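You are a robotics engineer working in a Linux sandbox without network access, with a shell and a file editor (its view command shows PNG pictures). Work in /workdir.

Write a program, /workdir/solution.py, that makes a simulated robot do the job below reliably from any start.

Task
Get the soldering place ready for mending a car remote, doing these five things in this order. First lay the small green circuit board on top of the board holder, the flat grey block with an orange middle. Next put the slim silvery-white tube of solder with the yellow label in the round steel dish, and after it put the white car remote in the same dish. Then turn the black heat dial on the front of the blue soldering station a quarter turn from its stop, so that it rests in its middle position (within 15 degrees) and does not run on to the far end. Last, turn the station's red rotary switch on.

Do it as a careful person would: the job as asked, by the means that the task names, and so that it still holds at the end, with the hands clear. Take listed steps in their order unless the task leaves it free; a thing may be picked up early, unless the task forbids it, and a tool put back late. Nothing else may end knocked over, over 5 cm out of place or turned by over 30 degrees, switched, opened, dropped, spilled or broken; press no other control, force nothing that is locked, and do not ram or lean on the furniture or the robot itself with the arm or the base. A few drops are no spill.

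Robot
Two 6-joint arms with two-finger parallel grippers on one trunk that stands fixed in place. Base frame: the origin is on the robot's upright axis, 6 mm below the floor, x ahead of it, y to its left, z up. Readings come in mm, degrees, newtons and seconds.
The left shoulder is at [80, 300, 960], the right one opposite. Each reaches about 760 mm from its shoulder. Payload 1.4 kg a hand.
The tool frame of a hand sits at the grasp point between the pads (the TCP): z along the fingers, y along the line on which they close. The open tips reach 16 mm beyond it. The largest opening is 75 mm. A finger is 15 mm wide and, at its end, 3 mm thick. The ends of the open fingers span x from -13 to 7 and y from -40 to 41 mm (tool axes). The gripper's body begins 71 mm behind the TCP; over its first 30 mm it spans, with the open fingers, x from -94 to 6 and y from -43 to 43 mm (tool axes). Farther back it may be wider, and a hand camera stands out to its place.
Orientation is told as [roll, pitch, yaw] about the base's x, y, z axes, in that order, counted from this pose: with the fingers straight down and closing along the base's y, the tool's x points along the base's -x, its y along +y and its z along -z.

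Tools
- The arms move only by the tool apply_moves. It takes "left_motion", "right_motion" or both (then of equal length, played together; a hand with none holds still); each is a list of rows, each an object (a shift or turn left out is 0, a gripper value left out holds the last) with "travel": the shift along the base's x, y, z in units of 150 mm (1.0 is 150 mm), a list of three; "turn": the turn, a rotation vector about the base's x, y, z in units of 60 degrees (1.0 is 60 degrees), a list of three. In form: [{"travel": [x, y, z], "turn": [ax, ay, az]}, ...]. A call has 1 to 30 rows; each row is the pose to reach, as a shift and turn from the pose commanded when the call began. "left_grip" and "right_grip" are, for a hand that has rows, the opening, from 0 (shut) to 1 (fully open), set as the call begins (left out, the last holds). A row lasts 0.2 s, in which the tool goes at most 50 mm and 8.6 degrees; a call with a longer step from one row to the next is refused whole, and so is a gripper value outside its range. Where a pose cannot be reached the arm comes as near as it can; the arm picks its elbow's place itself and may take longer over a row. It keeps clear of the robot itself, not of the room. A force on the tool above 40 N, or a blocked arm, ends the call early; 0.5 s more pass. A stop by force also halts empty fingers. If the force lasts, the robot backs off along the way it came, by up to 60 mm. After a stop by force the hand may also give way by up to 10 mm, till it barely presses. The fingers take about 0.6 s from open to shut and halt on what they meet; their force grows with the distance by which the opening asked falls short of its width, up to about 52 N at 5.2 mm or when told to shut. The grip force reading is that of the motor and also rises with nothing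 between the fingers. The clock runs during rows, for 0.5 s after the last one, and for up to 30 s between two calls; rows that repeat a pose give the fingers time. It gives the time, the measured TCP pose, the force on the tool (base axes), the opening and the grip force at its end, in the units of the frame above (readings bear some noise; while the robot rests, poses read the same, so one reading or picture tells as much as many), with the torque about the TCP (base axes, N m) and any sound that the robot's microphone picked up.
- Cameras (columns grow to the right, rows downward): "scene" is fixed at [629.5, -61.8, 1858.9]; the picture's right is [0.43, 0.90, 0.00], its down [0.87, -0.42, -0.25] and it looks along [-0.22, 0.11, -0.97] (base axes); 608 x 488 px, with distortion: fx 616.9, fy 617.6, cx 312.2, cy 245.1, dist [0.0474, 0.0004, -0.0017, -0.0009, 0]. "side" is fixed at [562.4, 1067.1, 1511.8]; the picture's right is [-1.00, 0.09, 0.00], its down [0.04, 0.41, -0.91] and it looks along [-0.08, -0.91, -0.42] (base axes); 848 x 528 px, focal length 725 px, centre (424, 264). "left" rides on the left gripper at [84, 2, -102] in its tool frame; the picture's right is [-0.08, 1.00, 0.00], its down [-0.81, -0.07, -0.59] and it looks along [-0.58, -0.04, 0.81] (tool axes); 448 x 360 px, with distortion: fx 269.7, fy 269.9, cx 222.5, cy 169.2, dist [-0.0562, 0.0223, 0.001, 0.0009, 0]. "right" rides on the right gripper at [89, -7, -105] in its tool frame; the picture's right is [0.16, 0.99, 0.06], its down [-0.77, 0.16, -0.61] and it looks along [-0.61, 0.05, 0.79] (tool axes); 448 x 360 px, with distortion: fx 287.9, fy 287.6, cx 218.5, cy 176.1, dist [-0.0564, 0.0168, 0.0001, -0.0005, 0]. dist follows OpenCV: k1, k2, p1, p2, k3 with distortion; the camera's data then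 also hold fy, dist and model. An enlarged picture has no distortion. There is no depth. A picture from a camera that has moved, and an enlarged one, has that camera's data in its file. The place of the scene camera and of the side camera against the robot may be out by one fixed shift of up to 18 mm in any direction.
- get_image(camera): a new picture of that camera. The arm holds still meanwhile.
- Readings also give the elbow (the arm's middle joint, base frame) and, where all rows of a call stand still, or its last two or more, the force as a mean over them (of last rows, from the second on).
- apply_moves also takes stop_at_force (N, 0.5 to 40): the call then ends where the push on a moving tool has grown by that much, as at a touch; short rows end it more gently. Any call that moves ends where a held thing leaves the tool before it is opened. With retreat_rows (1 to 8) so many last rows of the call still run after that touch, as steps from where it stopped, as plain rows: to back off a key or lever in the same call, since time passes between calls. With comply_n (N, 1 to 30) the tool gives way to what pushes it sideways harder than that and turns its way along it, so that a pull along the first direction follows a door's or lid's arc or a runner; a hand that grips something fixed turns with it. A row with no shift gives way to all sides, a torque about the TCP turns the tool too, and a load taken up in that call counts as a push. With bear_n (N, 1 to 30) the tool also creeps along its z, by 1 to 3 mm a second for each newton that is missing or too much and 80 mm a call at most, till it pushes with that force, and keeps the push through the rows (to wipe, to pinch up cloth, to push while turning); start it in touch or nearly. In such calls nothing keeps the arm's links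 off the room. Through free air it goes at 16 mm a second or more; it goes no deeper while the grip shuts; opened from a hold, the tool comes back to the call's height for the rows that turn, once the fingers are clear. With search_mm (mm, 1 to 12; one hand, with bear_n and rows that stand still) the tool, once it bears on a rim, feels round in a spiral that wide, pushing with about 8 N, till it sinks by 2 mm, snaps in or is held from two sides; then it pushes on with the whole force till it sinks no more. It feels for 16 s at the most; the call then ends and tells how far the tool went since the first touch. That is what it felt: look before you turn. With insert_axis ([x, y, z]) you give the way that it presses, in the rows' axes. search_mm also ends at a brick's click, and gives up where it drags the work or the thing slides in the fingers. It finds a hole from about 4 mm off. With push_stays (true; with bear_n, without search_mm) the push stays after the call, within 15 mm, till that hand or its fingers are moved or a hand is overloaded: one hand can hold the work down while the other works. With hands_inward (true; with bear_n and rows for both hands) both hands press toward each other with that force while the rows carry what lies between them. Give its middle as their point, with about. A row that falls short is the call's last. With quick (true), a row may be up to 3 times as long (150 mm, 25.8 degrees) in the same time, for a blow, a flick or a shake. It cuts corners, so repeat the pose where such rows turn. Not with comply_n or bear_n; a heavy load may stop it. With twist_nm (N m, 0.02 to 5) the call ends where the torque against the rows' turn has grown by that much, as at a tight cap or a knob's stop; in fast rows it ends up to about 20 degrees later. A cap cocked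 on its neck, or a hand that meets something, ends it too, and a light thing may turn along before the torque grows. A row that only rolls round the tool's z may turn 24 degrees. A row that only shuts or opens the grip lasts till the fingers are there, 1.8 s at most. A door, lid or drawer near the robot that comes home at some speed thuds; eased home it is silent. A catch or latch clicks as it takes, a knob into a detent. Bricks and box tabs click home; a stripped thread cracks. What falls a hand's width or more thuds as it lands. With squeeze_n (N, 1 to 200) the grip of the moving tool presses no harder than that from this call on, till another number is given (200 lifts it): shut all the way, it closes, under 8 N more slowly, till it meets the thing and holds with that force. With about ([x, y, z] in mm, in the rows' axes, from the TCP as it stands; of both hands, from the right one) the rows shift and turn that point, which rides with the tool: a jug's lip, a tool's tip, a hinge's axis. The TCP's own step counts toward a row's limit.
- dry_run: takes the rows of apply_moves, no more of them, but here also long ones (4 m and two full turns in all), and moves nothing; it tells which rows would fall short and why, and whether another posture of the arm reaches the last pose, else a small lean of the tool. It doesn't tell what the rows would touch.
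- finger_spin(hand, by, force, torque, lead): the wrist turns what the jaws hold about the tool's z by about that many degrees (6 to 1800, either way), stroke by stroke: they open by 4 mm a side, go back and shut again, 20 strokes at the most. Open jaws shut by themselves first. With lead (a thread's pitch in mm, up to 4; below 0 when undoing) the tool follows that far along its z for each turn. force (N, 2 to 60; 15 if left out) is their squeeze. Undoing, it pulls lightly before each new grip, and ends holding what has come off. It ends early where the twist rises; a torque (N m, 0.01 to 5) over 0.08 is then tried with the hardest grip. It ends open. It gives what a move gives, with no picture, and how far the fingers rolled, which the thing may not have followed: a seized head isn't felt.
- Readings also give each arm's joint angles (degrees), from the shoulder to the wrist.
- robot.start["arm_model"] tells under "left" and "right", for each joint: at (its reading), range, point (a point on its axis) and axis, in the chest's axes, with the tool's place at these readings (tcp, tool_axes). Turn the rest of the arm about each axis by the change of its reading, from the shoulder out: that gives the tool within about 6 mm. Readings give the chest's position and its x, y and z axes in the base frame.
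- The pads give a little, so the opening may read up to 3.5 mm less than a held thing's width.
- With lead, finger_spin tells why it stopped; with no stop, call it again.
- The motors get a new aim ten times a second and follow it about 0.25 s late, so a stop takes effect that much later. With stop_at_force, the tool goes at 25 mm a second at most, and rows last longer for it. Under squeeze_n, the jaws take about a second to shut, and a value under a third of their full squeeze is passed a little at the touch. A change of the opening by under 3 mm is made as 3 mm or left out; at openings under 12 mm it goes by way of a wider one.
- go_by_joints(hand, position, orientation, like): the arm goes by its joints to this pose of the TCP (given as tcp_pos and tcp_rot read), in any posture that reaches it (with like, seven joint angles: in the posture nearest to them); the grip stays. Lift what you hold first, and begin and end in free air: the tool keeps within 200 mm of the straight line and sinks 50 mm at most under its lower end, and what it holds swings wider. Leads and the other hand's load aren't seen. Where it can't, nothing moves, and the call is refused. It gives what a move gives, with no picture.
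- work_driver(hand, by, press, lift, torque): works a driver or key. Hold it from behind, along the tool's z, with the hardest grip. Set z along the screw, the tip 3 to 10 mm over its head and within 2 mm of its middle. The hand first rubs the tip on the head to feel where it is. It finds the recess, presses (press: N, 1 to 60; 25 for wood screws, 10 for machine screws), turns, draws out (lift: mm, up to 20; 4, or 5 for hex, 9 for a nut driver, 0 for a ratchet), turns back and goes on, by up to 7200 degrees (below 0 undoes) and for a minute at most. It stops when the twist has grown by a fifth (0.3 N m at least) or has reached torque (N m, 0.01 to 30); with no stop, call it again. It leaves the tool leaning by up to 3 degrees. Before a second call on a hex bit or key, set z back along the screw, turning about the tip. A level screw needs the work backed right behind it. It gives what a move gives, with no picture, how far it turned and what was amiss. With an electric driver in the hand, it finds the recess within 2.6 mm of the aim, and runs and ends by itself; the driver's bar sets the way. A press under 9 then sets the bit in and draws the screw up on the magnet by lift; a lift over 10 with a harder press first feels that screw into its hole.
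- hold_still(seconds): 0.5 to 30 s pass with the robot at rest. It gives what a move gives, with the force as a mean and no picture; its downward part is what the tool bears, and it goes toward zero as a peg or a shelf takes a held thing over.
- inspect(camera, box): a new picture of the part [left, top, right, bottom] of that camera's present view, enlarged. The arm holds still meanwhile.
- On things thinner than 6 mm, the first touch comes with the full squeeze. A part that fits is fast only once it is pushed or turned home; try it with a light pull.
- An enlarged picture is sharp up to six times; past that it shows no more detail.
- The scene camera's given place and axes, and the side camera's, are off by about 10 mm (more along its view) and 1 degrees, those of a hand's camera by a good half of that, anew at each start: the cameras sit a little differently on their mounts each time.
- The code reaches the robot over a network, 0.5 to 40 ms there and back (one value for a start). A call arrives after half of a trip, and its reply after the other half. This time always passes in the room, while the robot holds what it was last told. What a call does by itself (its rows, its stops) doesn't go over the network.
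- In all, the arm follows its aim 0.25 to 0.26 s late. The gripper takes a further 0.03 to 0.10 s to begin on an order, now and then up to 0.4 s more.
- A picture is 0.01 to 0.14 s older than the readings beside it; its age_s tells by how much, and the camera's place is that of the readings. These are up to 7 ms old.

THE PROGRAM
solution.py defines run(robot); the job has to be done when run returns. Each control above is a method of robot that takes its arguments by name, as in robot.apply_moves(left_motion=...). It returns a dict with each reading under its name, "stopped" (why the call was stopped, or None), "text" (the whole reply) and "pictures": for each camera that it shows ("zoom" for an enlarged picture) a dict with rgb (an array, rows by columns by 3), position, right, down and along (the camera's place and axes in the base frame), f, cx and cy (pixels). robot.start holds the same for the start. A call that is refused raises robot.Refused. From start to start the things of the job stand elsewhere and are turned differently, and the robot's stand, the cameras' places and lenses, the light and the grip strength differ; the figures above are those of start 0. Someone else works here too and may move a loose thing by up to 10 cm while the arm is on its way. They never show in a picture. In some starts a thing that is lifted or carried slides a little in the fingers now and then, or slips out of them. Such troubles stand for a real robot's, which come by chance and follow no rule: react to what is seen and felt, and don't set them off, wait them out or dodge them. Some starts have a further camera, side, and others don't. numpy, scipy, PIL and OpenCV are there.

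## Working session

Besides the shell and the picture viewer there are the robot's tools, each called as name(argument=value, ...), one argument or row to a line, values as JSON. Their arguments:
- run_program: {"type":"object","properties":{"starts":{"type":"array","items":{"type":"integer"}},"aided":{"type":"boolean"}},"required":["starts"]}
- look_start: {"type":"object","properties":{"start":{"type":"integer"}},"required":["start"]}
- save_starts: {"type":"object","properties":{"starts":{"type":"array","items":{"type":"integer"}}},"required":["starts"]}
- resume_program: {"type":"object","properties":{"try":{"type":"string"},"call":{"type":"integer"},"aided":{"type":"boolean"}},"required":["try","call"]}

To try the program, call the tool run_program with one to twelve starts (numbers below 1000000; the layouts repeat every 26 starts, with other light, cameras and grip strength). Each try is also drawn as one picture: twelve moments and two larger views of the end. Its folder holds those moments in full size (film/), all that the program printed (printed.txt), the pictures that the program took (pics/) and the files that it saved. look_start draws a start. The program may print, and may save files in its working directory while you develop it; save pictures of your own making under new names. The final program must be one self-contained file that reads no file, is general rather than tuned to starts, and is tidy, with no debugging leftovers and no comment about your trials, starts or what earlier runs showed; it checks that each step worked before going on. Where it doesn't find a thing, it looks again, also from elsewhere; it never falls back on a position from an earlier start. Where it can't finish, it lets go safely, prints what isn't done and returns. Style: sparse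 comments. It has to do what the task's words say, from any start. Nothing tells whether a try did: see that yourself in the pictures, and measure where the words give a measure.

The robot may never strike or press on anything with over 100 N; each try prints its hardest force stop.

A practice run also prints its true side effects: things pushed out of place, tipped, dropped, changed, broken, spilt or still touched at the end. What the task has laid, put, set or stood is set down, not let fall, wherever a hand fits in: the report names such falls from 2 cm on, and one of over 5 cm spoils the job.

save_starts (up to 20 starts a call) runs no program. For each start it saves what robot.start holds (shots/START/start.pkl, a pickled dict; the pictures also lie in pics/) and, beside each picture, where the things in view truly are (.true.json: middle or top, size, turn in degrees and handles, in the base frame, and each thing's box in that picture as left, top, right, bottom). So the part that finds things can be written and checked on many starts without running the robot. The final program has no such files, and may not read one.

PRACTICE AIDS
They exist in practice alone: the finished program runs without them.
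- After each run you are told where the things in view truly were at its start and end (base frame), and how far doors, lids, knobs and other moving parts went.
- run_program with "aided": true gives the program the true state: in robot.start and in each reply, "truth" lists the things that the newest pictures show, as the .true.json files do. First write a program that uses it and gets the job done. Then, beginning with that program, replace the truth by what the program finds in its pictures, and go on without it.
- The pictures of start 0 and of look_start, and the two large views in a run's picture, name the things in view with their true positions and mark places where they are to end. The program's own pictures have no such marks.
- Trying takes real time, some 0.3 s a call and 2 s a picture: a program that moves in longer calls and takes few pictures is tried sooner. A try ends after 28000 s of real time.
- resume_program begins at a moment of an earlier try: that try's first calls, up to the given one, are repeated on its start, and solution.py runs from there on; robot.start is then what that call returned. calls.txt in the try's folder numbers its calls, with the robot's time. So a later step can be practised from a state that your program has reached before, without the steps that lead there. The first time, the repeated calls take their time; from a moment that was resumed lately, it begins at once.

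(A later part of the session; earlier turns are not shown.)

run_program(
  starts=[245,246,247,248,249,250,251,255,262,270,279,345],
)

```text
start 245: the program ran to its end; ended at 641 s after 346 calls; force stops 0; side effects: none; picture: runs/043_start245/film.png
truly, at the start (base frame, mm): remote circuit board middle [416.0, -195.0, 905.0], turned -78.0 degrees; board holder middle [547.0, -337.0, 914.0], turned -170.0 degrees; solder dispenser middle [442.0, -34.0, 911.0], turned -132.0 degrees; steel parts dish middle [538.0, 137.0, 924.0], turned -99.0 degrees; car remote middle [385.0, 130.0, 910.0], turned 107.0 degrees; soldering heat dial middle [697.0, 136.0, 933.0], turned to 0.0 degrees (shut 0.0, open 180.0); soldering station switch middle [701.0, 78.0, 933.0], turned to 0.0 degrees (shut 0.0, open 90.0); grimy lock cylinder middle [450.0, 447.0, 919.0], turned 39.0 degrees; service bench pliers drawer middle [551.0, -296.0, 792.0], slid to 0.0 (shut 0.0, open 320.0); ultrasonic start key middle [473.0, 564.0, 973.0], slid to -0.0 (shut 0.0, open 3.0); grimy lock cylinder middle [448.0, 340.0, 919.0], turned 8.0 degrees; service bench drivers drawer middle [500.0, 448.0, 792.0], slid to 0.0 (shut 0.0, open 320.0); sponge middle [391.0, 809.0, 920.0]; ultrasonic cleaner lid middle [587.0, 632.0, 1058.0], turned to -0.0 degrees (shut 0.0, open 95.0); iron rest middle [666.0, -135.0, 932.0], turned -86.0 degrees; soldering iron middle [667.0, -150.0, 952.0], turned -86.0 degrees
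truly, at the end (base frame, mm): remote circuit board middle [546.0, -336.0, 924.0], turned 10.0 degrees; board holder middle [547.0, -337.0, 914.0], turned -170.0 degrees; solder dispenser middle [548.0, 123.0, 930.0], turned -114.0 degrees; steel parts dish middle [538.0, 133.0, 929.0], turned -98.0 degrees; car remote middle [514.0, 150.0, 928.0], turned -129.0 degrees; soldering heat dial middle [697.0, 136.0, 933.0], turned to 90.8 degrees (shut 0.0, open 180.0); soldering station switch middle [702.0, 78.0, 933.0], turned to 90.0 degrees (shut 0.0, open 90.0); grimy lock cylinder middle [448.0, 340.0, 919.0], turned 8.0 degrees; ultrasonic cleaner lid middle [587.0, 632.0, 1058.0], turned to -0.0 degrees (shut 0.0, open 95.0); drill press guard middle [608.0, -706.0, 1008.0], turned to 0.0 degrees (shut 0.0, open 110.0)
truly, parts that move: soldering heat dial turns from 0 (shut) to 180 (open) degrees: 0 at the start, 0 to 91 on the way, 90.8 at the end; soldering station switch turns from 0 (shut) to 90 (open) degrees: 0 at the start, 0 to 90 on the way, 90 at the end; service bench pliers drawer slides from 0 (shut) to 320 (open) mm: 0 at the start, 0 to 0 on the way, 0 at the end; ultrasonic start key slides from 0 (shut) to 3 (open) mm: -0 at the start, -0 to -0 on the way, -0 at the end; service bench drivers drawer slides from 0 (shut) to 320 (open) mm: 0 at the start, 0 to 0 on the way, 0 at the end; ultrasonic cleaner lid turns from 0 (shut) to 95 (open) degrees: -0 at the start, -0 to -0 on the way, -0 at the end; drill press guard turns from 0 (shut) to 110 (open) degrees: 0 at the start, 0 to 0 on the way, 0 at the end; drill press chuck turns from 0 (shut) to 360 (open) degrees: 0 at the start, 0 to 0 on the way, 0 at the end

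start 246: the program ran to its end; ended at 587 s after 301 calls; force stops 0; side effects: none; picture: runs/043_start246/film.png
truly, at the start (base frame, mm): remote circuit board middle [427.0, -289.0, 897.0], turned -165.0 degrees; board holder middle [514.0, -408.0, 907.0], turned 68.0 degrees; solder dispenser middle [575.0, -215.0, 904.0], turned -75.0 degrees; steel parts dish middle [558.0, -30.0, 917.0], turned -100.0 degrees; car remote middle [422.0, 90.0, 902.0], turned 0.0 degrees; soldering heat dial middle [731.0, -8.0, 926.0], turned to 0.0 degrees (shut 0.0, open 180.0); soldering station switch middle [728.0, -66.0, 926.0], turned to 0.0 degrees (shut 0.0, open 90.0); grimy lock cylinder middle [453.0, 299.0, 912.0], turned 30.0 degrees; grimy lock cylinder middle [583.0, 278.0, 912.0], turned 94.0 degrees; service bench drivers drawer middle [573.0, 325.0, 785.0], slid to 0.0 (shut 0.0, open 320.0); ultrasonic start key middle [560.0, 444.0, 966.0], slid to -0.0 (shut 0.0, open 3.0); service bench pliers drawer middle [534.0, -419.0, 785.0], slid to 0.0 (shut 0.0, open 320.0); drill press guard middle [542.0, -833.0, 1001.0], turned to 0.0 degrees (shut 0.0, open 110.0); sponge middle [508.0, 697.0, 912.0]; soldering iron lead middle [613.0, -21.0, 903.0]
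truly, at the end (base frame, mm): remote circuit board middle [513.0, -407.0, 917.0], turned 68.0 degrees; board holder middle [515.0, -407.0, 907.0], turned 68.0 degrees; solder dispenser middle [556.0, -39.0, 920.0], turned 20.0 degrees; steel parts dish middle [553.0, -31.0, 918.0], turned -94.0 degrees; car remote middle [545.0, -2.0, 918.0], turned 22.0 degrees; soldering heat dial middle [731.0, -8.0, 926.0], turned to 91.6 degrees (shut 0.0, open 180.0); soldering station switch middle [728.0, -66.0, 926.0], turned to 90.0 degrees (shut 0.0, open 90.0); grimy lock cylinder middle [453.0, 299.0, 912.0], turned 30.0 degrees; ultrasonic start key middle [560.0, 444.0, 966.0], slid to -0.0 (shut 0.0, open 3.0); sponge middle [508.0, 697.0, 912.0]; service bench pliers drawer middle [534.0, -419.0, 785.0], slid to 0.0 (shut 0.0, open 320.0); grimy lock cylinder middle [583.0, 278.0, 912.0], turned 94.0 degrees
truly, parts that move: soldering heat dial turns from 0 (shut) to 180 (open) degrees: 0 at the start, 0 to 91.9 on the way, 91.6 at the end; soldering station switch turns from 0 (shut) to 90 (open) degrees: 0 at the start, 0 to 90 on the way, 90 at the end; service bench drivers drawer slides from 0 (shut) to 320 (open) mm: 0 at the start, 0 to 0 on the way, 0 at the end; ultrasonic start key slides from 0 (shut) to 3 (open) mm: -0 at the start, -0 to -0 on the way, -0 at the end; service bench pliers drawer slides from 0 (shut) to 320 (open) mm: 0 at the start, 0 to 0 on the way, 0 at the end; drill press guard turns from 0 (shut) to 110 (open) degrees: 0 at the start, 0 to 0 on the way, 0 at the end; ultrasonic cleaner lid turns from 0 (shut) to 95 (open) degrees: -0 at the start, -0 to -0 on the way, -0 at the end; drill press switch turns from 0 (shut) to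 90 (open) degrees: 0 at the start, 0 to 0 on the way, 0 at the end

start 247: the program ran to its end; ended at 406 s after 212 calls; force stops 0; side effects: none; picture: runs/043_start247/film.png
truly, at the start (base frame, mm): remote circuit board middle [429.0, -159.0, 902.0], turned 39.0 degrees; board holder middle [597.0, -144.0, 912.0], turned 94.0 degrees; solder dispenser middle [532.0, -6.0, 908.0], turned -37.0 degrees; steel parts dish middle [563.0, 259.0, 925.0], turned -10.0 degrees; car remote middle [414.0, 230.0, 907.0], turned 171.0 degrees; soldering heat dial middle [717.0, 177.0, 930.0], turned to 0.0 degrees (shut 0.0, open 180.0); soldering station switch middle [721.0, 119.0, 930.0], turned to 0.0 degrees (shut 0.0, open 90.0); service bench pliers drawer middle [570.0, -254.0, 790.0], slid to 0.0 (shut 0.0, open 320.0); grimy lock cylinder middle [573.0, 393.0, 916.0], turned 75.0 degrees; service bench drivers drawer middle [519.0, 489.0, 790.0], slid to 0.0 (shut 0.0, open 320.0); soldering iron lead middle [601.0, 152.0, 907.0]; iron rest middle [685.0, -94.0, 929.0], turned -86.0 degrees; soldering iron middle [686.0, -109.0, 949.0], turned -86.0 degrees
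truly, at the end (base frame, mm): remote circuit board middle [597.0, -144.0, 921.0], turned 94.0 degrees; board holder middle [597.0, -144.0, 912.0], turned 93.0 degrees; solder dispenser middle [559.0, 302.0, 924.0], turned -2.0 degrees; steel parts dish middle [556.0, 288.0, 924.0], turned -15.0 degrees; car remote middle [556.0, 265.0, 925.0], turned 178.0 degrees; soldering heat dial middle [717.0, 178.0, 930.0], turned to 90.0 degrees (shut 0.0, open 180.0); soldering station switch middle [720.0, 120.0, 930.0], turned to 88.0 degrees (shut 0.0, open 90.0); grimy lock cylinder middle [573.0, 393.0, 916.0], turned 75.0 degrees; drill press guard middle [628.0, -664.0, 1005.0], turned to 0.0 degrees (shut 0.0, open 110.0)
truly, parts that move: soldering heat dial turns from 0 (shut) to 180 (open) degrees: 0 at the start, 0 to 90 on the way, 90 at the end; soldering station switch turns from 0 (shut) to 90 (open) degrees: 0 at the start, 0 to 88.2 on the way, 88 at the end; service bench pliers drawer slides from 0 (shut) to 320 (open) mm: 0 at the start, 0 to 0 on the way, 0 at the end; service bench drivers drawer slides from 0 (shut) to 320 (open) mm: 0 at the start, 0 to 0 on the way, 0 at the end; drill press guard turns from 0 (shut) to 110 (open) degrees: 0 at the start, 0 to 0 on the way, 0 at the end; drill press chuck turns from 0 (shut) to 360 (open) degrees: 0 at the start, 0 to 0 on the way, 0 at the end; ultrasonic start key slides from 0 (shut) to 3 (open) mm: -0 at the start, -0 to -0 on the way, -0 at the end; ultrasonic cleaner lid turns from 0 (shut) to 95 (open) degrees: -0 at the start, -0 to -0 on the way, -0 at the end

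start 248: the program ran to its end; ended at 463 s after 231 calls; force stops 0; side effects: none; picture: runs/043_start248/film.png
truly, at the start (base frame, mm): remote circuit board middle [426.0, -251.0, 907.0], turned -95.0 degrees; board holder middle [502.0, -320.0, 916.0], turned -22.0 degrees; solder dispenser middle [500.0, -149.0, 913.0], turned 143.0 degrees; steel parts dish middle [554.0, 62.0, 926.0], turned 177.0 degrees; car remote middle [430.0, 26.0, 912.0], turned -23.0 degrees; soldering heat dial middle [719.0, 48.0, 935.0], turned to 0.0 degrees (shut 0.0, open 180.0); soldering station switch middle [719.0, -10.0, 935.0], turned to 0.0 degrees (shut 0.0, open 90.0); grimy lock cylinder middle [423.0, 382.0, 921.0], turned 47.0 degrees; grimy lock cylinder middle [554.0, 279.0, 921.0], turned 7.0 degrees; service bench drivers drawer middle [540.0, 371.0, 795.0], slid to 0.0 (shut 0.0, open 320.0); service bench pliers drawer middle [547.0, -374.0, 795.0], slid to 0.0 (shut 0.0, open 320.0); ultrasonic start key middle [520.0, 489.0, 975.0], slid to -0.0 (shut 0.0, open 3.0); iron rest middle [671.0, -220.0, 934.0], turned -89.0 degrees; soldering iron middle [671.0, -235.0, 954.0], turned -89.0 degrees; soldering iron lead middle [602.0, 31.0, 912.0]; ultrasonic cleaner lid middle [637.0, 550.0, 1060.0], turned to -0.0 degrees (shut 0.0, open 95.0)
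truly, at the end (base frame, mm): remote circuit board middle [501.0, -320.0, 925.0], turned 158.0 degrees; board holder middle [502.0, -320.0, 916.0], turned -22.0 degrees; solder dispenser middle [551.0, 50.0, 932.0], turned -168.0 degrees; steel parts dish middle [550.0, 61.0, 930.0], turned 175.0 degrees; car remote middle [549.0, 86.0, 928.0], turned 12.0 degrees; soldering heat dial middle [719.0, 48.0, 935.0], turned to 88.8 degrees (shut 0.0, open 180.0); soldering station switch middle [719.0, -10.0, 935.0], turned to 88.2 degrees (shut 0.0, open 90.0); grimy lock cylinder middle [423.0, 382.0, 921.0], turned 47.0 degrees; ultrasonic start key middle [520.0, 489.0, 975.0], slid to -0.0 (shut 0.0, open 3.0); grimy lock cylinder middle [554.0, 279.0, 921.0], turned 7.0 degrees; ultrasonic cleaner lid middle [637.0, 550.0, 1060.0], turned to -0.0 degrees (shut 0.0, open 95.0); service bench pliers drawer middle [547.0, -374.0, 795.0], slid to 0.0 (shut 0.0, open 320.0)
truly, parts that move: soldering heat dial turns from 0 (shut) to 180 (open) degrees: 0 at the start, 0 to 88.8 on the way, 88.8 at the end; soldering station switch turns from 0 (shut) to 90 (open) degrees: 0 at the start, 0 to 88.2 on the way, 88.2 at the end; service bench drivers drawer slides from 0 (shut) to 320 (open) mm: 0 at the start, 0 to 0 on the way, 0 at the end; service bench pliers drawer slides from 0 (shut) to 320 (open) mm: 0 at the start, 0 to 0 on the way, 0 at the end; ultrasonic start key slides from 0 (shut) to 3 (open) mm: -0 at the start, -0 to -0 on the way, -0 at the end; ultrasonic cleaner lid turns from 0 (shut) to 95 (open) degrees: -0 at the start, -0 to -0 on the way, -0 at the end; shell three drawer slides from 0 (shut) to 110 (open) mm: 0 at the start, 0 to 0 on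 the way, 0 at the end; shell one drawer slides from 0 (shut) to 110 (open) mm: 0 at the start, 0 to 0 on the way, 0 at the end

start 249: the program ran to its end; ended at 672 s after 351 calls; force stops 0; side effects: none; picture: runs/043_start249/film.png
truly, at the start (base frame, mm): remote circuit board middle [482.0, -56.0, 908.0], turned 29.0 degrees; board holder middle [491.0, -267.0, 917.0], turned -127.0 degrees; solder dispenser middle [621.0, -41.0, 914.0], turned -47.0 degrees; steel parts dish middle [543.0, 167.0, 927.0], turned 87.0 degrees; car remote middle [477.0, 42.0, 913.0], turned -20.0 degrees; soldering heat dial middle [804.0, 54.0, 936.0], turned to 0.0 degrees (shut 0.0, open 180.0); soldering station switch middle [799.0, -4.0, 936.0], turned to 0.0 degrees (shut 0.0, open 90.0); grimy lock cylinder middle [542.0, 396.0, 922.0], turned 7.0 degrees; grimy lock cylinder middle [676.0, 310.0, 922.0], turned 79.0 degrees; service bench drivers drawer middle [656.0, 392.0, 795.0], slid to 0.0 (shut 0.0, open 320.0); service bench pliers drawer middle [594.0, -351.0, 795.0], slid to 0.0 (shut 0.0, open 320.0); ultrasonic start key middle [647.0, 510.0, 976.0], slid to -0.0 (shut 0.0, open 3.0); soldering iron lead middle [689.0, 46.0, 913.0]; iron rest middle [732.0, -209.0, 935.0], turned -95.0 degrees; soldering iron middle [731.0, -224.0, 955.0], turned -95.0 degrees
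truly, at the end (base frame, mm): remote circuit board middle [492.0, -267.0, 927.0], turned 52.0 degrees; board holder middle [491.0, -267.0, 917.0], turned -127.0 degrees; solder dispenser middle [559.0, 162.0, 928.0], turned -107.0 degrees; steel parts dish middle [542.0, 171.0, 927.0], turned 76.0 degrees; car remote middle [524.0, 156.0, 927.0], turned -93.0 degrees; soldering heat dial middle [799.0, 47.0, 936.0], turned to 90.6 degrees (shut 0.0, open 180.0); soldering station switch middle [799.0, -11.0, 936.0], turned to 90.0 degrees (shut 0.0, open 90.0); grimy lock cylinder middle [542.0, 396.0, 922.0], turned 7.0 degrees; ultrasonic start key middle [647.0, 510.0, 976.0], slid to -0.0 (shut 0.0, open 3.0)
truly, parts that move: soldering heat dial turns from 0 (shut) to 180 (open) degrees: 0 at the start, 0 to 92.9 on the way, 90.6 at the end; soldering station switch turns from 0 (shut) to 90 (open) degrees: 0 at the start, 0 to 90 on the way, 90 at the end; service bench drivers drawer slides from 0 (shut) to 320 (open) mm: 0 at the start, 0 to 0 on the way, 0 at the end; service bench pliers drawer slides from 0 (shut) to 320 (open) mm: 0 at the start, 0 to 0 on the way, 0 at the end; ultrasonic start key slides from 0 (shut) to 3 (open) mm: -0 at the start, -0 to -0 on the way, -0 at the end; ultrasonic cleaner lid turns from 0 (shut) to 95 (open) degrees: -0 at the start, -0 to -0 on the way, -0 at the end; shell one drawer slides from 0 (shut) to 110 (open) mm: 0 at the start, 0 to 0 on the way, 0 at the end; shell two drawer slides from 0 (shut) to 110 (open) mm: 0 at the start, 0 to 0 on the way, 0 at the end

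start 250: the program ran to its end; ended at 572 s after 294 calls; force stops 0; side effects: none; picture: runs/043_start250/film.png
truly, at the start (base frame, mm): remote circuit board middle [545.0, -88.0, 899.0], turned 72.0 degrees; board holder middle [639.0, -211.0, 908.0], turned 134.0 degrees; solder dispenser middle [543.0, 46.0, 905.0], turned 60.0 degrees; steel parts dish middle [522.0, 200.0, 918.0], turned 99.0 degrees; car remote middle [465.0, -47.0, 904.0], turned 96.0 degrees; soldering heat dial middle [779.0, 118.0, 927.0], turned to 0.0 degrees (shut 0.0, open 180.0); soldering station switch middle [786.0, 61.0, 927.0], turned to 0.0 degrees (shut 0.0, open 90.0); grimy lock cylinder middle [477.0, 431.0, 913.0], turned -46.0 degrees; service bench pliers drawer middle [653.0, -319.0, 786.0], slid to 0.0 (shut 0.0, open 320.0); grimy lock cylinder middle [605.0, 296.0, 913.0], turned 28.0 degrees; service bench drivers drawer middle [569.0, 421.0, 786.0], slid to 0.0 (shut 0.0, open 320.0); iron rest middle [760.0, -154.0, 926.0], turned -84.0 degrees; soldering iron middle [762.0, -169.0, 946.0], turned -84.0 degrees; soldering iron lead middle [668.0, 89.0, 904.0]
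truly, at the end (base frame, mm): remote circuit board middle [637.0, -213.0, 917.0], turned 134.0 degrees; board holder middle [639.0, -211.0, 908.0], turned 134.0 degrees; solder dispenser middle [535.0, 225.0, 919.0], turned 70.0 degrees; steel parts dish middle [517.0, 230.0, 918.0], turned 94.0 degrees; car remote middle [496.0, 249.0, 918.0], turned -122.0 degrees; soldering heat dial middle [775.0, 108.0, 927.0], turned to 90.2 degrees (shut 0.0, open 180.0); soldering station switch middle [788.0, 51.0, 927.0], turned to 90.0 degrees (shut 0.0, open 90.0); grimy lock cylinder middle [477.0, 431.0, 913.0], turned -46.0 degrees; ultrasonic cleaner lid middle [647.0, 608.0, 1052.0], turned to -0.0 degrees (shut 0.0, open 95.0)
truly, parts that move: soldering heat dial turns from 0 (shut) to 180 (open) degrees: 0 at the start, 0 to 91.1 on the way, 90.2 at the end; soldering station switch turns from 0 (shut) to 90 (open) degrees: 0 at the start, 0 to 90 on the way, 90 at the end; service bench pliers drawer slides from 0 (shut) to 320 (open) mm: 0 at the start, 0 to 0 on the way, 0 at the end; service bench drivers drawer slides from 0 (shut) to 320 (open) mm: 0 at the start, 0 to 0 on the way, 0 at the end; ultrasonic cleaner lid turns from 0 (shut) to 95 (open) degrees: -0 at the start, -0 to -0 on the way, -0 at the end; ultrasonic start key slides from 0 (shut) to 3 (open) mm: -0 at the start, -0 to -0 on the way, -0 at the end; shell one drawer slides from 0 (shut) to 110 (open) mm: 0 at the start, 0 to 0 on the way, 0 at the end; shell two drawer slides from 0 (shut) to 110 (open) mm: 0 at the start, 0 to 0 on the way, 0 at the end

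start 251: the program ran to its end; ended at 525 s after 279 calls; force stops 0; side effects: none; picture: runs/043_start251/film.png
truly, at the start (base frame, mm): remote circuit board middle [421.0, -50.0, 907.0], turned -102.0 degrees; board holder middle [397.0, -261.0, 916.0], turned 107.0 degrees; solder dispenser middle [506.0, -96.0, 913.0], turned -132.0 degrees; steel parts dish middle [621.0, 201.0, 929.0], turned -142.0 degrees; car remote middle [423.0, 98.0, 912.0], turned -89.0 degrees; soldering heat dial middle [732.0, 126.0, 935.0], turned to 0.0 degrees (shut 0.0, open 180.0); soldering station switch middle [726.0, 68.0, 935.0], turned to 0.0 degrees (shut 0.0, open 90.0); grimy lock cylinder middle [461.0, 440.0, 921.0], turned 26.0 degrees; drill press guard middle [501.0, -689.0, 1010.0], turned to 0.0 degrees (shut 0.0, open 110.0); grimy lock cylinder middle [624.0, 407.0, 921.0], turned 54.0 degrees; soldering iron lead middle [620.0, 125.0, 912.0]; drill press chuck middle [557.0, -689.0, 1128.0], turned to 0.0 degrees (shut 0.0, open 360.0); ultrasonic start key middle [583.0, 585.0, 975.0], slid to -0.0 (shut 0.0, open 3.0); service bench drivers drawer middle [590.0, 466.0, 794.0], slid to 0.0 (shut 0.0, open 320.0); service bench pliers drawer middle [514.0, -275.0, 794.0], slid to 0.0 (shut 0.0, open 320.0); drill press feed middle [551.0, -749.0, 1165.0], slid to -0.0 (shut 0.0, open 85.0)
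truly, at the end (base frame, mm): remote circuit board middle [398.0, -261.0, 926.0], turned 107.0 degrees; board holder middle [397.0, -261.0, 916.0], turned 107.0 degrees; solder dispenser middle [643.0, 235.0, 931.0], turned 5.0 degrees; steel parts dish middle [638.0, 231.0, 930.0], turned -140.0 degrees; car remote middle [649.0, 198.0, 926.0], turned 4.0 degrees; soldering heat dial middle [710.0, 133.0, 935.0], turned to 89.4 degrees (shut 0.0, open 180.0); soldering station switch middle [701.0, 75.0, 935.0], turned to 88.3 degrees (shut 0.0, open 90.0); grimy lock cylinder middle [461.0, 440.0, 921.0], turned 26.0 degrees; drill press guard middle [501.0, -689.0, 1010.0], turned to 0.0 degrees (shut 0.0, open 110.0); ultrasonic start key middle [583.0, 585.0, 975.0], slid to -0.0 (shut 0.0, open 3.0); drill press chuck middle [557.0, -689.0, 1128.0], turned to 0.0 degrees (shut 0.0, open 360.0); drill press feed middle [551.0, -749.0, 1165.0], slid to -0.0 (shut 0.0, open 85.0); lock cylinder middle [375.0, -891.0, 921.0], turned -6.0 degrees; grimy lock cylinder middle [624.0, 407.0, 921.0], turned 54.0 degrees
truly, parts that move: soldering heat dial turns from 0 (shut) to 180 (open) degrees: 0 at the start, 0 to 89.4 on the way, 89.4 at the end; soldering station switch turns from 0 (shut) to 90 (open) degrees: 0 at the start, 0 to 88.3 on the way, 88.3 at the end; drill press guard turns from 0 (shut) to 110 (open) degrees: 0 at the start, 0 to 0 on the way, 0 at the end; drill press chuck turns from 0 (shut) to 360 (open) degrees: 0 at the start, 0 to 0 on the way, 0 at the end; ultrasonic start key slides from 0 (shut) to 3 (open) mm: -0 at the start, -0 to -0 on the way, -0 at the end; service bench drivers drawer slides from 0 (shut) to 320 (open) mm: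 0 at the start, 0 to 0 on the way, 0 at the end; service bench pliers drawer slides from 0 (shut) to 320 (open) mm: 0 at the start, 0 to 0 on the way, 0 at the end; drill press feed slides from 0 (shut) to 85 (open) mm: -0 at the start, -0 to -0 on the way, -0 at the end

start 255: the program ran to its end; ended at 815 s after 404 calls; force stops 0; side effects: none; picture: runs/043_start255/film.png
truly, at the start (base frame, mm): remote circuit board middle [456.0, -135.0, 892.0], turned 20.0 degrees; board holder middle [500.0, -230.0, 901.0], turned -85.0 degrees; solder dispenser middle [497.0, -44.0, 899.0], turned -41.0 degrees; steel parts dish middle [667.0, 201.0, 915.0], turned -73.0 degrees; car remote middle [469.0, 43.0, 898.0], turned 173.0 degrees; soldering heat dial middle [770.0, 112.0, 921.0], turned to 0.0 degrees (shut 0.0, open 180.0); soldering station switch middle [775.0, 54.0, 921.0], turned to 0.0 degrees (shut 0.0, open 90.0); grimy lock cylinder middle [522.0, 424.0, 907.0], turned -12.0 degrees; service bench pliers drawer middle [629.0, -322.0, 780.0], slid to 0.0 (shut 0.0, open 320.0); grimy lock cylinder middle [560.0, 353.0, 907.0], turned 19.0 degrees; service bench drivers drawer middle [569.0, 421.0, 780.0], slid to 0.0 (shut 0.0, open 320.0); iron rest middle [742.0, -159.0, 920.0], turned -85.0 degrees; soldering iron middle [743.0, -174.0, 940.0], turned -85.0 degrees; soldering iron lead middle [656.0, 82.0, 898.0]
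truly, at the end (base frame, mm): remote circuit board middle [500.0, -230.0, 911.0], turned -84.0 degrees; board holder middle [500.0, -230.0, 901.0], turned -85.0 degrees; solder dispenser middle [669.0, 223.0, 915.0], turned -11.0 degrees; steel parts dish middle [662.0, 208.0, 915.0], turned -78.0 degrees; car remote middle [662.0, 185.0, 917.0], turned 173.0 degrees; soldering heat dial middle [758.0, 103.0, 921.0], turned to 88.9 degrees (shut 0.0, open 180.0); soldering station switch middle [772.0, 47.0, 921.0], turned to 90.0 degrees (shut 0.0, open 90.0); grimy lock cylinder middle [560.0, 353.0, 907.0], turned 19.0 degrees
truly, parts that move: soldering heat dial turns from 0 (shut) to 180 (open) degrees: 0 at the start, 0 to 88.9 on the way, 88.9 at the end; soldering station switch turns from 0 (shut) to 90 (open) degrees: 0 at the start, 0 to 90 on the way, 90 at the end; service bench pliers drawer slides from 0 (shut) to 320 (open) mm: 0 at the start, 0 to 0 on the way, 0 at the end; service bench drivers drawer slides from 0 (shut) to 320 (open) mm: 0 at the start, 0 to 0 on the way, 0 at the end; ultrasonic cleaner lid turns from 0 (shut) to 95 (open) degrees: -0 at the start, -0 to -0 on the way, -0 at the end; ultrasonic start key slides from 0 (shut) to 3 (open) mm: -0 at the start, -0 to -0 on the way, -0 at the end; strike five drawer slides from 0 (shut) to 110 (open) mm: 0 at the start, 0 to 0 on the way, 0 at the end; shell two drawer slides from 0 (shut) to 110 (open) mm: 0 at the start, 0 to 0 on the way, 0 at the end

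start 262: the program ran to its end; ended at 628 s after 322 calls; force stops 0; side effects: none; picture: runs/043_start262/film.png
truly, at the start (base frame, mm): remote circuit board middle [427.0, -205.0, 899.0], turned -112.0 degrees; board holder middle [445.0, -346.0, 908.0], turned -65.0 degrees; solder dispenser middle [519.0, -90.0, 905.0], turned -75.0 degrees; steel parts dish middle [504.0, 131.0, 918.0], turned 159.0 degrees; car remote middle [434.0, -42.0, 904.0], turned 73.0 degrees; soldering heat dial middle [754.0, 11.0, 927.0], turned to 0.0 degrees (shut 0.0, open 180.0); soldering station switch middle [748.0, -47.0, 927.0], turned to 0.0 degrees (shut 0.0, open 90.0); grimy lock cylinder middle [478.0, 328.0, 913.0], turned -61.0 degrees; service bench pliers drawer middle [538.0, -390.0, 786.0], slid to 0.0 (shut 0.0, open 320.0); grimy lock cylinder middle [617.0, 320.0, 913.0], turned 18.0 degrees; service bench drivers drawer middle [611.0, 351.0, 786.0], slid to 0.0 (shut 0.0, open 320.0); iron rest middle [677.0, -251.0, 926.0], turned -96.0 degrees; soldering iron middle [676.0, -266.0, 946.0], turned -96.0 degrees; soldering iron lead middle [638.0, 7.0, 904.0]
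truly, at the end (base frame, mm): remote circuit board middle [444.0, -345.0, 917.0], turned 115.0 degrees; board holder middle [445.0, -346.0, 908.0], turned -65.0 degrees; solder dispenser middle [518.0, 162.0, 919.0], turned -80.0 degrees; steel parts dish middle [503.0, 161.0, 918.0], turned 157.0 degrees; car remote middle [477.0, 155.0, 918.0], turned 99.0 degrees; soldering heat dial middle [750.0, -8.0, 927.0], turned to 92.1 degrees (shut 0.0, open 180.0); soldering station switch middle [755.0, -66.0, 927.0], turned to 90.0 degrees (shut 0.0, open 90.0); grimy lock cylinder middle [478.0, 328.0, 913.0], turned -61.0 degrees; drill press guard middle [527.0, -804.0, 1002.0], turned to 0.0 degrees (shut 0.0, open 110.0); service bench pliers drawer middle [538.0, -390.0, 786.0], slid to 0.0 (shut 0.0, open 320.0); grimy lock cylinder middle [617.0, 320.0, 913.0], turned 18.0 degrees
truly, parts that move: soldering heat dial turns from 0 (shut) to 180 (open) degrees: 0 at the start, 0 to 93.2 on the way, 92.1 at the end; soldering station switch turns from 0 (shut) to 90 (open) degrees: 0 at the start, 0 to 90 on the way, 90 at the end; service bench pliers drawer slides from 0 (shut) to 320 (open) mm: 0 at the start, 0 to 0 on the way, 0 at the end; service bench drivers drawer slides from 0 (shut) to 320 (open) mm: 0 at the start, 0 to 0 on the way, 0 at the end; drill press guard turns from 0 (shut) to 110 (open) degrees: 0 at the start, 0 to 0 on the way, 0 at the end; ultrasonic start key slides from 0 (shut) to 3 (open) mm: -0 at the start, -0 to -0 on the way, -0 at the end; ultrasonic cleaner lid turns from 0 (shut) to 95 (open) degrees: -0 at the start, -0 to -0 on the way, -0 at the end; strike five drawer slides from 0 (shut) to 110 (open) mm: 0 at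 the start, 0 to 0 on the way, 0 at the end

start 270: the program ran to its end; ended at 697 s after 369 calls; force stops 0; side effects: none; picture: runs/043_start270/film.png
truly, at the start (base frame, mm): remote circuit board middle [477.0, -20.0, 909.0], turned -83.0 degrees; board holder middle [633.0, -208.0, 919.0], turned -83.0 degrees; solder dispenser middle [669.0, 105.0, 916.0], turned -16.0 degrees; steel parts dish middle [658.0, 284.0, 931.0], turned -92.0 degrees; car remote middle [499.0, 102.0, 915.0], turned -37.0 degrees; soldering heat dial middle [798.0, 246.0, 938.0], turned to 0.0 degrees (shut 0.0, open 180.0); soldering station switch middle [802.0, 188.0, 938.0], turned to 0.0 degrees (shut 0.0, open 90.0); service bench pliers drawer middle [652.0, -186.0, 797.0], slid to 0.0 (shut 0.0, open 320.0); grimy lock cylinder middle [544.0, 465.0, 924.0], turned 70.0 degrees; grimy lock cylinder middle [512.0, 535.0, 924.0], turned 54.0 degrees; soldering iron lead middle [685.0, 222.0, 915.0]; service bench drivers drawer middle [601.0, 557.0, 797.0], slid to 0.0 (shut 0.0, open 320.0); drill press guard middle [710.0, -596.0, 1013.0], turned to 0.0 degrees (shut 0.0, open 110.0)
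truly, at the end (base frame, mm): remote circuit board middle [633.0, -206.0, 929.0], turned -83.0 degrees; board holder middle [632.0, -208.0, 919.0], turned -83.0 degrees; solder dispenser middle [665.0, 274.0, 934.0], turned 21.0 degrees; steel parts dish middle [660.0, 281.0, 932.0], turned -104.0 degrees; car remote middle [650.0, 303.0, 930.0], turned 5.0 degrees; soldering heat dial middle [794.0, 247.0, 938.0], turned to 89.1 degrees (shut 0.0, open 180.0); soldering station switch middle [800.0, 189.0, 938.0], turned to 89.9 degrees (shut 0.0, open 90.0); grimy lock cylinder middle [512.0, 535.0, 924.0], turned 54.0 degrees; grimy lock cylinder middle [544.0, 465.0, 924.0], turned 70.0 degrees
truly, parts that move: soldering heat dial turns from 0 (shut) to 180 (open) degrees: 0 at the start, 0 to 89.1 on the way, 89.1 at the end; soldering station switch turns from 0 (shut) to 90 (open) degrees: 0 at the start, 0 to 90 on the way, 89.9 at the end; service bench pliers drawer slides from 0 (shut) to 320 (open) mm: 0 at the start, 0 to 0 on the way, 0 at the end; service bench drivers drawer slides from 0 (shut) to 320 (open) mm: 0 at the start, 0 to 0 on the way, 0 at the end; drill press guard turns from 0 (shut) to 110 (open) degrees: 0 at the start, 0 to 0 on the way, 0 at the end; drill press chuck turns from 0 (shut) to 360 (open) degrees: 0 at the start, 0 to 0 on the way, 0 at the end; ultrasonic start key slides from 0 (shut) to 3 (open) mm: -0 at the start, -0 to -0 on the way, -0 at the end; ultrasonic cleaner lid turns from 0 (shut) to 95 (open) degrees: -0 at the start, -0 to -0 on the way, -0 at the end

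start 279: the program ran to its end; ended at 552 s after 286 calls; force stops 0; side effects: none; picture: runs/043_start279/film.png
truly, at the start (base frame, mm): remote circuit board middle [597.0, -178.0, 910.0], turned -4.0 degrees; board holder middle [596.0, -281.0, 919.0], turned 121.0 degrees; solder dispenser middle [589.0, -45.0, 916.0], turned -32.0 degrees; steel parts dish middle [568.0, 152.0, 931.0], turned 65.0 degrees; car remote middle [498.0, -41.0, 915.0], turned -41.0 degrees; soldering heat dial middle [801.0, 82.0, 938.0], turned to 0.0 degrees (shut 0.0, open 180.0); soldering station switch middle [804.0, 25.0, 938.0], turned to 0.0 degrees (shut 0.0, open 90.0); grimy lock cylinder middle [509.0, 398.0, 924.0], turned 7.0 degrees; service bench pliers drawer middle [649.0, -347.0, 797.0], slid to 0.0 (shut 0.0, open 320.0); grimy lock cylinder middle [611.0, 365.0, 924.0], turned 79.0 degrees; service bench drivers drawer middle [608.0, 397.0, 797.0], slid to 0.0 (shut 0.0, open 320.0); iron rest middle [766.0, -188.0, 937.0], turned -87.0 degrees; soldering iron middle [767.0, -203.0, 957.0], turned -87.0 degrees
truly, at the end (base frame, mm): remote circuit board middle [596.0, -281.0, 929.0], turned -59.0 degrees; board holder middle [596.0, -281.0, 919.0], turned 121.0 degrees; solder dispenser middle [569.0, 179.0, 930.0], turned 3.0 degrees; steel parts dish middle [567.0, 164.0, 929.0], turned 64.0 degrees; car remote middle [574.0, 139.0, 929.0], turned 6.0 degrees; soldering heat dial middle [786.0, 78.0, 938.0], turned to 89.5 degrees (shut 0.0, open 180.0); soldering station switch middle [798.0, 21.0, 938.0], turned to 89.9 degrees (shut 0.0, open 90.0); grimy lock cylinder middle [509.0, 398.0, 924.0], turned 7.0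 degrees; grimy lock cylinder middle [611.0, 365.0, 924.0], turned 79.0 degrees
truly, parts that move: soldering heat dial turns from 0 (shut) to 180 (open) degrees: 0 at the start, 0 to 89.5 on the way, 89.5 at the end; soldering station switch turns from 0 (shut) to 90 (open) degrees: 0 at the start, 0 to 90 on the way, 89.9 at the end; service bench pliers drawer slides from 0 (shut) to 320 (open) mm: 0 at the start, 0 to 0 on the way, 0 at the end; service bench drivers drawer slides from 0 (shut) to 320 (open) mm: 0 at the start, 0 to 0 on the way, 0 at the end; ultrasonic cleaner lid turns from 0 (shut) to 95 (open) degrees: -0 at the start, -0 to -0 on the way, -0 at the end; ultrasonic start key slides from 0 (shut) to 3 (open) mm: -0 at the start, -0 to -0 on the way, -0 at the end; shell three drawer slides from 0 (shut) to 110 (open) mm: 0 at the start, 0 to 0 on the way, 0 at the end; strike five drawer slides from 0 (shut) to 110 (open) mm: 0 at the start, 0 to 0 on the way, 0 at the end

start 345: the program ran to its end; ended at 604 s after 319 calls; force stops 0; side effects: none; picture: runs/043_start345/film.png
truly, at the start (base frame, mm): remote circuit board middle [460.0, -250.0, 896.0], turned 179.0 degrees; board holder middle [572.0, -344.0, 905.0], turned -27.0 degrees; solder dispenser middle [554.0, -142.0, 903.0], turned -101.0 degrees; steel parts dish middle [577.0, 147.0, 918.0], turned -126.0 degrees; car remote middle [477.0, -11.0, 901.0], turned 111.0 degrees; soldering heat dial middle [797.0, 44.0, 925.0], turned to 0.0 degrees (shut 0.0, open 180.0); soldering station switch middle [792.0, -14.0, 925.0], turned to 0.0 degrees (shut 0.0, open 90.0); grimy lock cylinder middle [567.0, 330.0, 911.0], turned 6.0 degrees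; grimy lock cylinder middle [621.0, 263.0, 911.0], turned 71.0 degrees; service bench drivers drawer middle [655.0, 384.0, 784.0], slid to 0.0 (shut 0.0, open 320.0); service bench pliers drawer middle [581.0, -358.0, 784.0], slid to 0.0 (shut 0.0, open 320.0); soldering iron lead middle [682.0, 39.0, 902.0]; iron rest middle [721.0, -218.0, 924.0], turned -96.0 degrees; soldering iron middle [719.0, -233.0, 944.0], turned -96.0 degrees
truly, at the end (base frame, mm): remote circuit board middle [570.0, -345.0, 915.0], turned 154.0 degrees; board holder middle [572.0, -344.0, 905.0], turned -27.0 degrees; solder dispenser middle [593.0, 155.0, 917.0], turned -53.0 degrees; steel parts dish middle [577.0, 148.0, 916.0], turned -130.0 degrees; car remote middle [568.0, 128.0, 915.0], turned 132.0 degrees; soldering heat dial middle [790.0, 20.0, 925.0], turned to 91.2 degrees (shut 0.0, open 180.0); soldering station switch middle [797.0, -38.0, 925.0], turned to 90.0 degrees (shut 0.0, open 90.0); grimy lock cylinder middle [567.0, 330.0, 911.0], turned 6.0 degrees; drill press guard middle [570.0, -772.0, 1000.0], turned to 0.0 degrees (shut 0.0, open 110.0)
truly, parts that move: soldering heat dial turns from 0 (shut) to 180 (open) degrees: 0 at the start, 0 to 93.1 on the way, 91.2 at the end; soldering station switch turns from 0 (shut) to 90 (open) degrees: 0 at the start, 0 to 90 on the way, 90 at the end; service bench drivers drawer slides from 0 (shut) to 320 (open) mm: 0 at the start, 0 to 0 on the way, 0 at the end; service bench pliers drawer slides from 0 (shut) to 320 (open) mm: 0 at the start, 0 to 0 on the way, 0 at the end; drill press guard turns from 0 (shut) to 110 (open) degrees: 0 at the start, 0 to 0 on the way, 0 at the end; ultrasonic cleaner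 lid turns from 0 (shut) to 95 (open) degrees: -0 at the start, -0 to -0 on the way, -0 at the end; ultrasonic start key slides from 0 (shut) to 3 (open) mm: -0 at the start, -0 to -0 on the way, -0 at the end; shell one drawer slides from 0 (shut) to 110 (open) mm: 0 at the start, 0 to 0 on the way, 0 at the end
```

```bash
cd /workdir && md5sum solution.py && wc solution.py && ls runs | tail -15 && for d in runs/043_*; do echo "== $d"; cat $d/printed.txt | tail -15; done
```

```text
3ab86991e5d58f25df94fe77bf092ae1  solution.py
 1879 11001 95683 solution.py
042_start259
042_start263
042_start268
043_start245
043_start246
043_start247
043_start248
043_start249
043_start250
043_start251
043_start255
043_start262
043_start270
043_start279
043_start345
== runs/043_start245
== runs/043_start246
== runs/043_start247
== runs/043_start248
== runs/043_start249
== runs/043_start250
== runs/043_start251
== runs/043_start255
== runs/043_start262
== runs/043_start270
== runs/043_start279
== runs/043_start345
```

```bash
cd /workdir && ls runs/043_*245* && head -5 runs/043_*245*/calls.txt && for d in runs/043_*; do echo "== $d $(wc -l < $d/calls.txt)"; grep -i -E "left the|slip|thud|blocked|40 N|force" $d/calls.txt | cut -c1-200 | head -8; done
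```

```text
calls.txt
film
film.png
pics
printed.txt
solution.py
1 3.0 s apply_moves
2 4.5 s apply_moves
3 5.2 s go_by_joints
4 8.3 s apply_moves
5 10.7 s apply_moves
== runs/043_start245 346
== runs/043_start246 301
== runs/043_start247 212
== runs/043_start248 231
== runs/043_start249 351
== runs/043_start250 294
== runs/043_start251 279
== runs/043_start255 404
== runs/043_start262 322
== runs/043_start270 369
== runs/043_start279 286
== runs/043_start345 319
```

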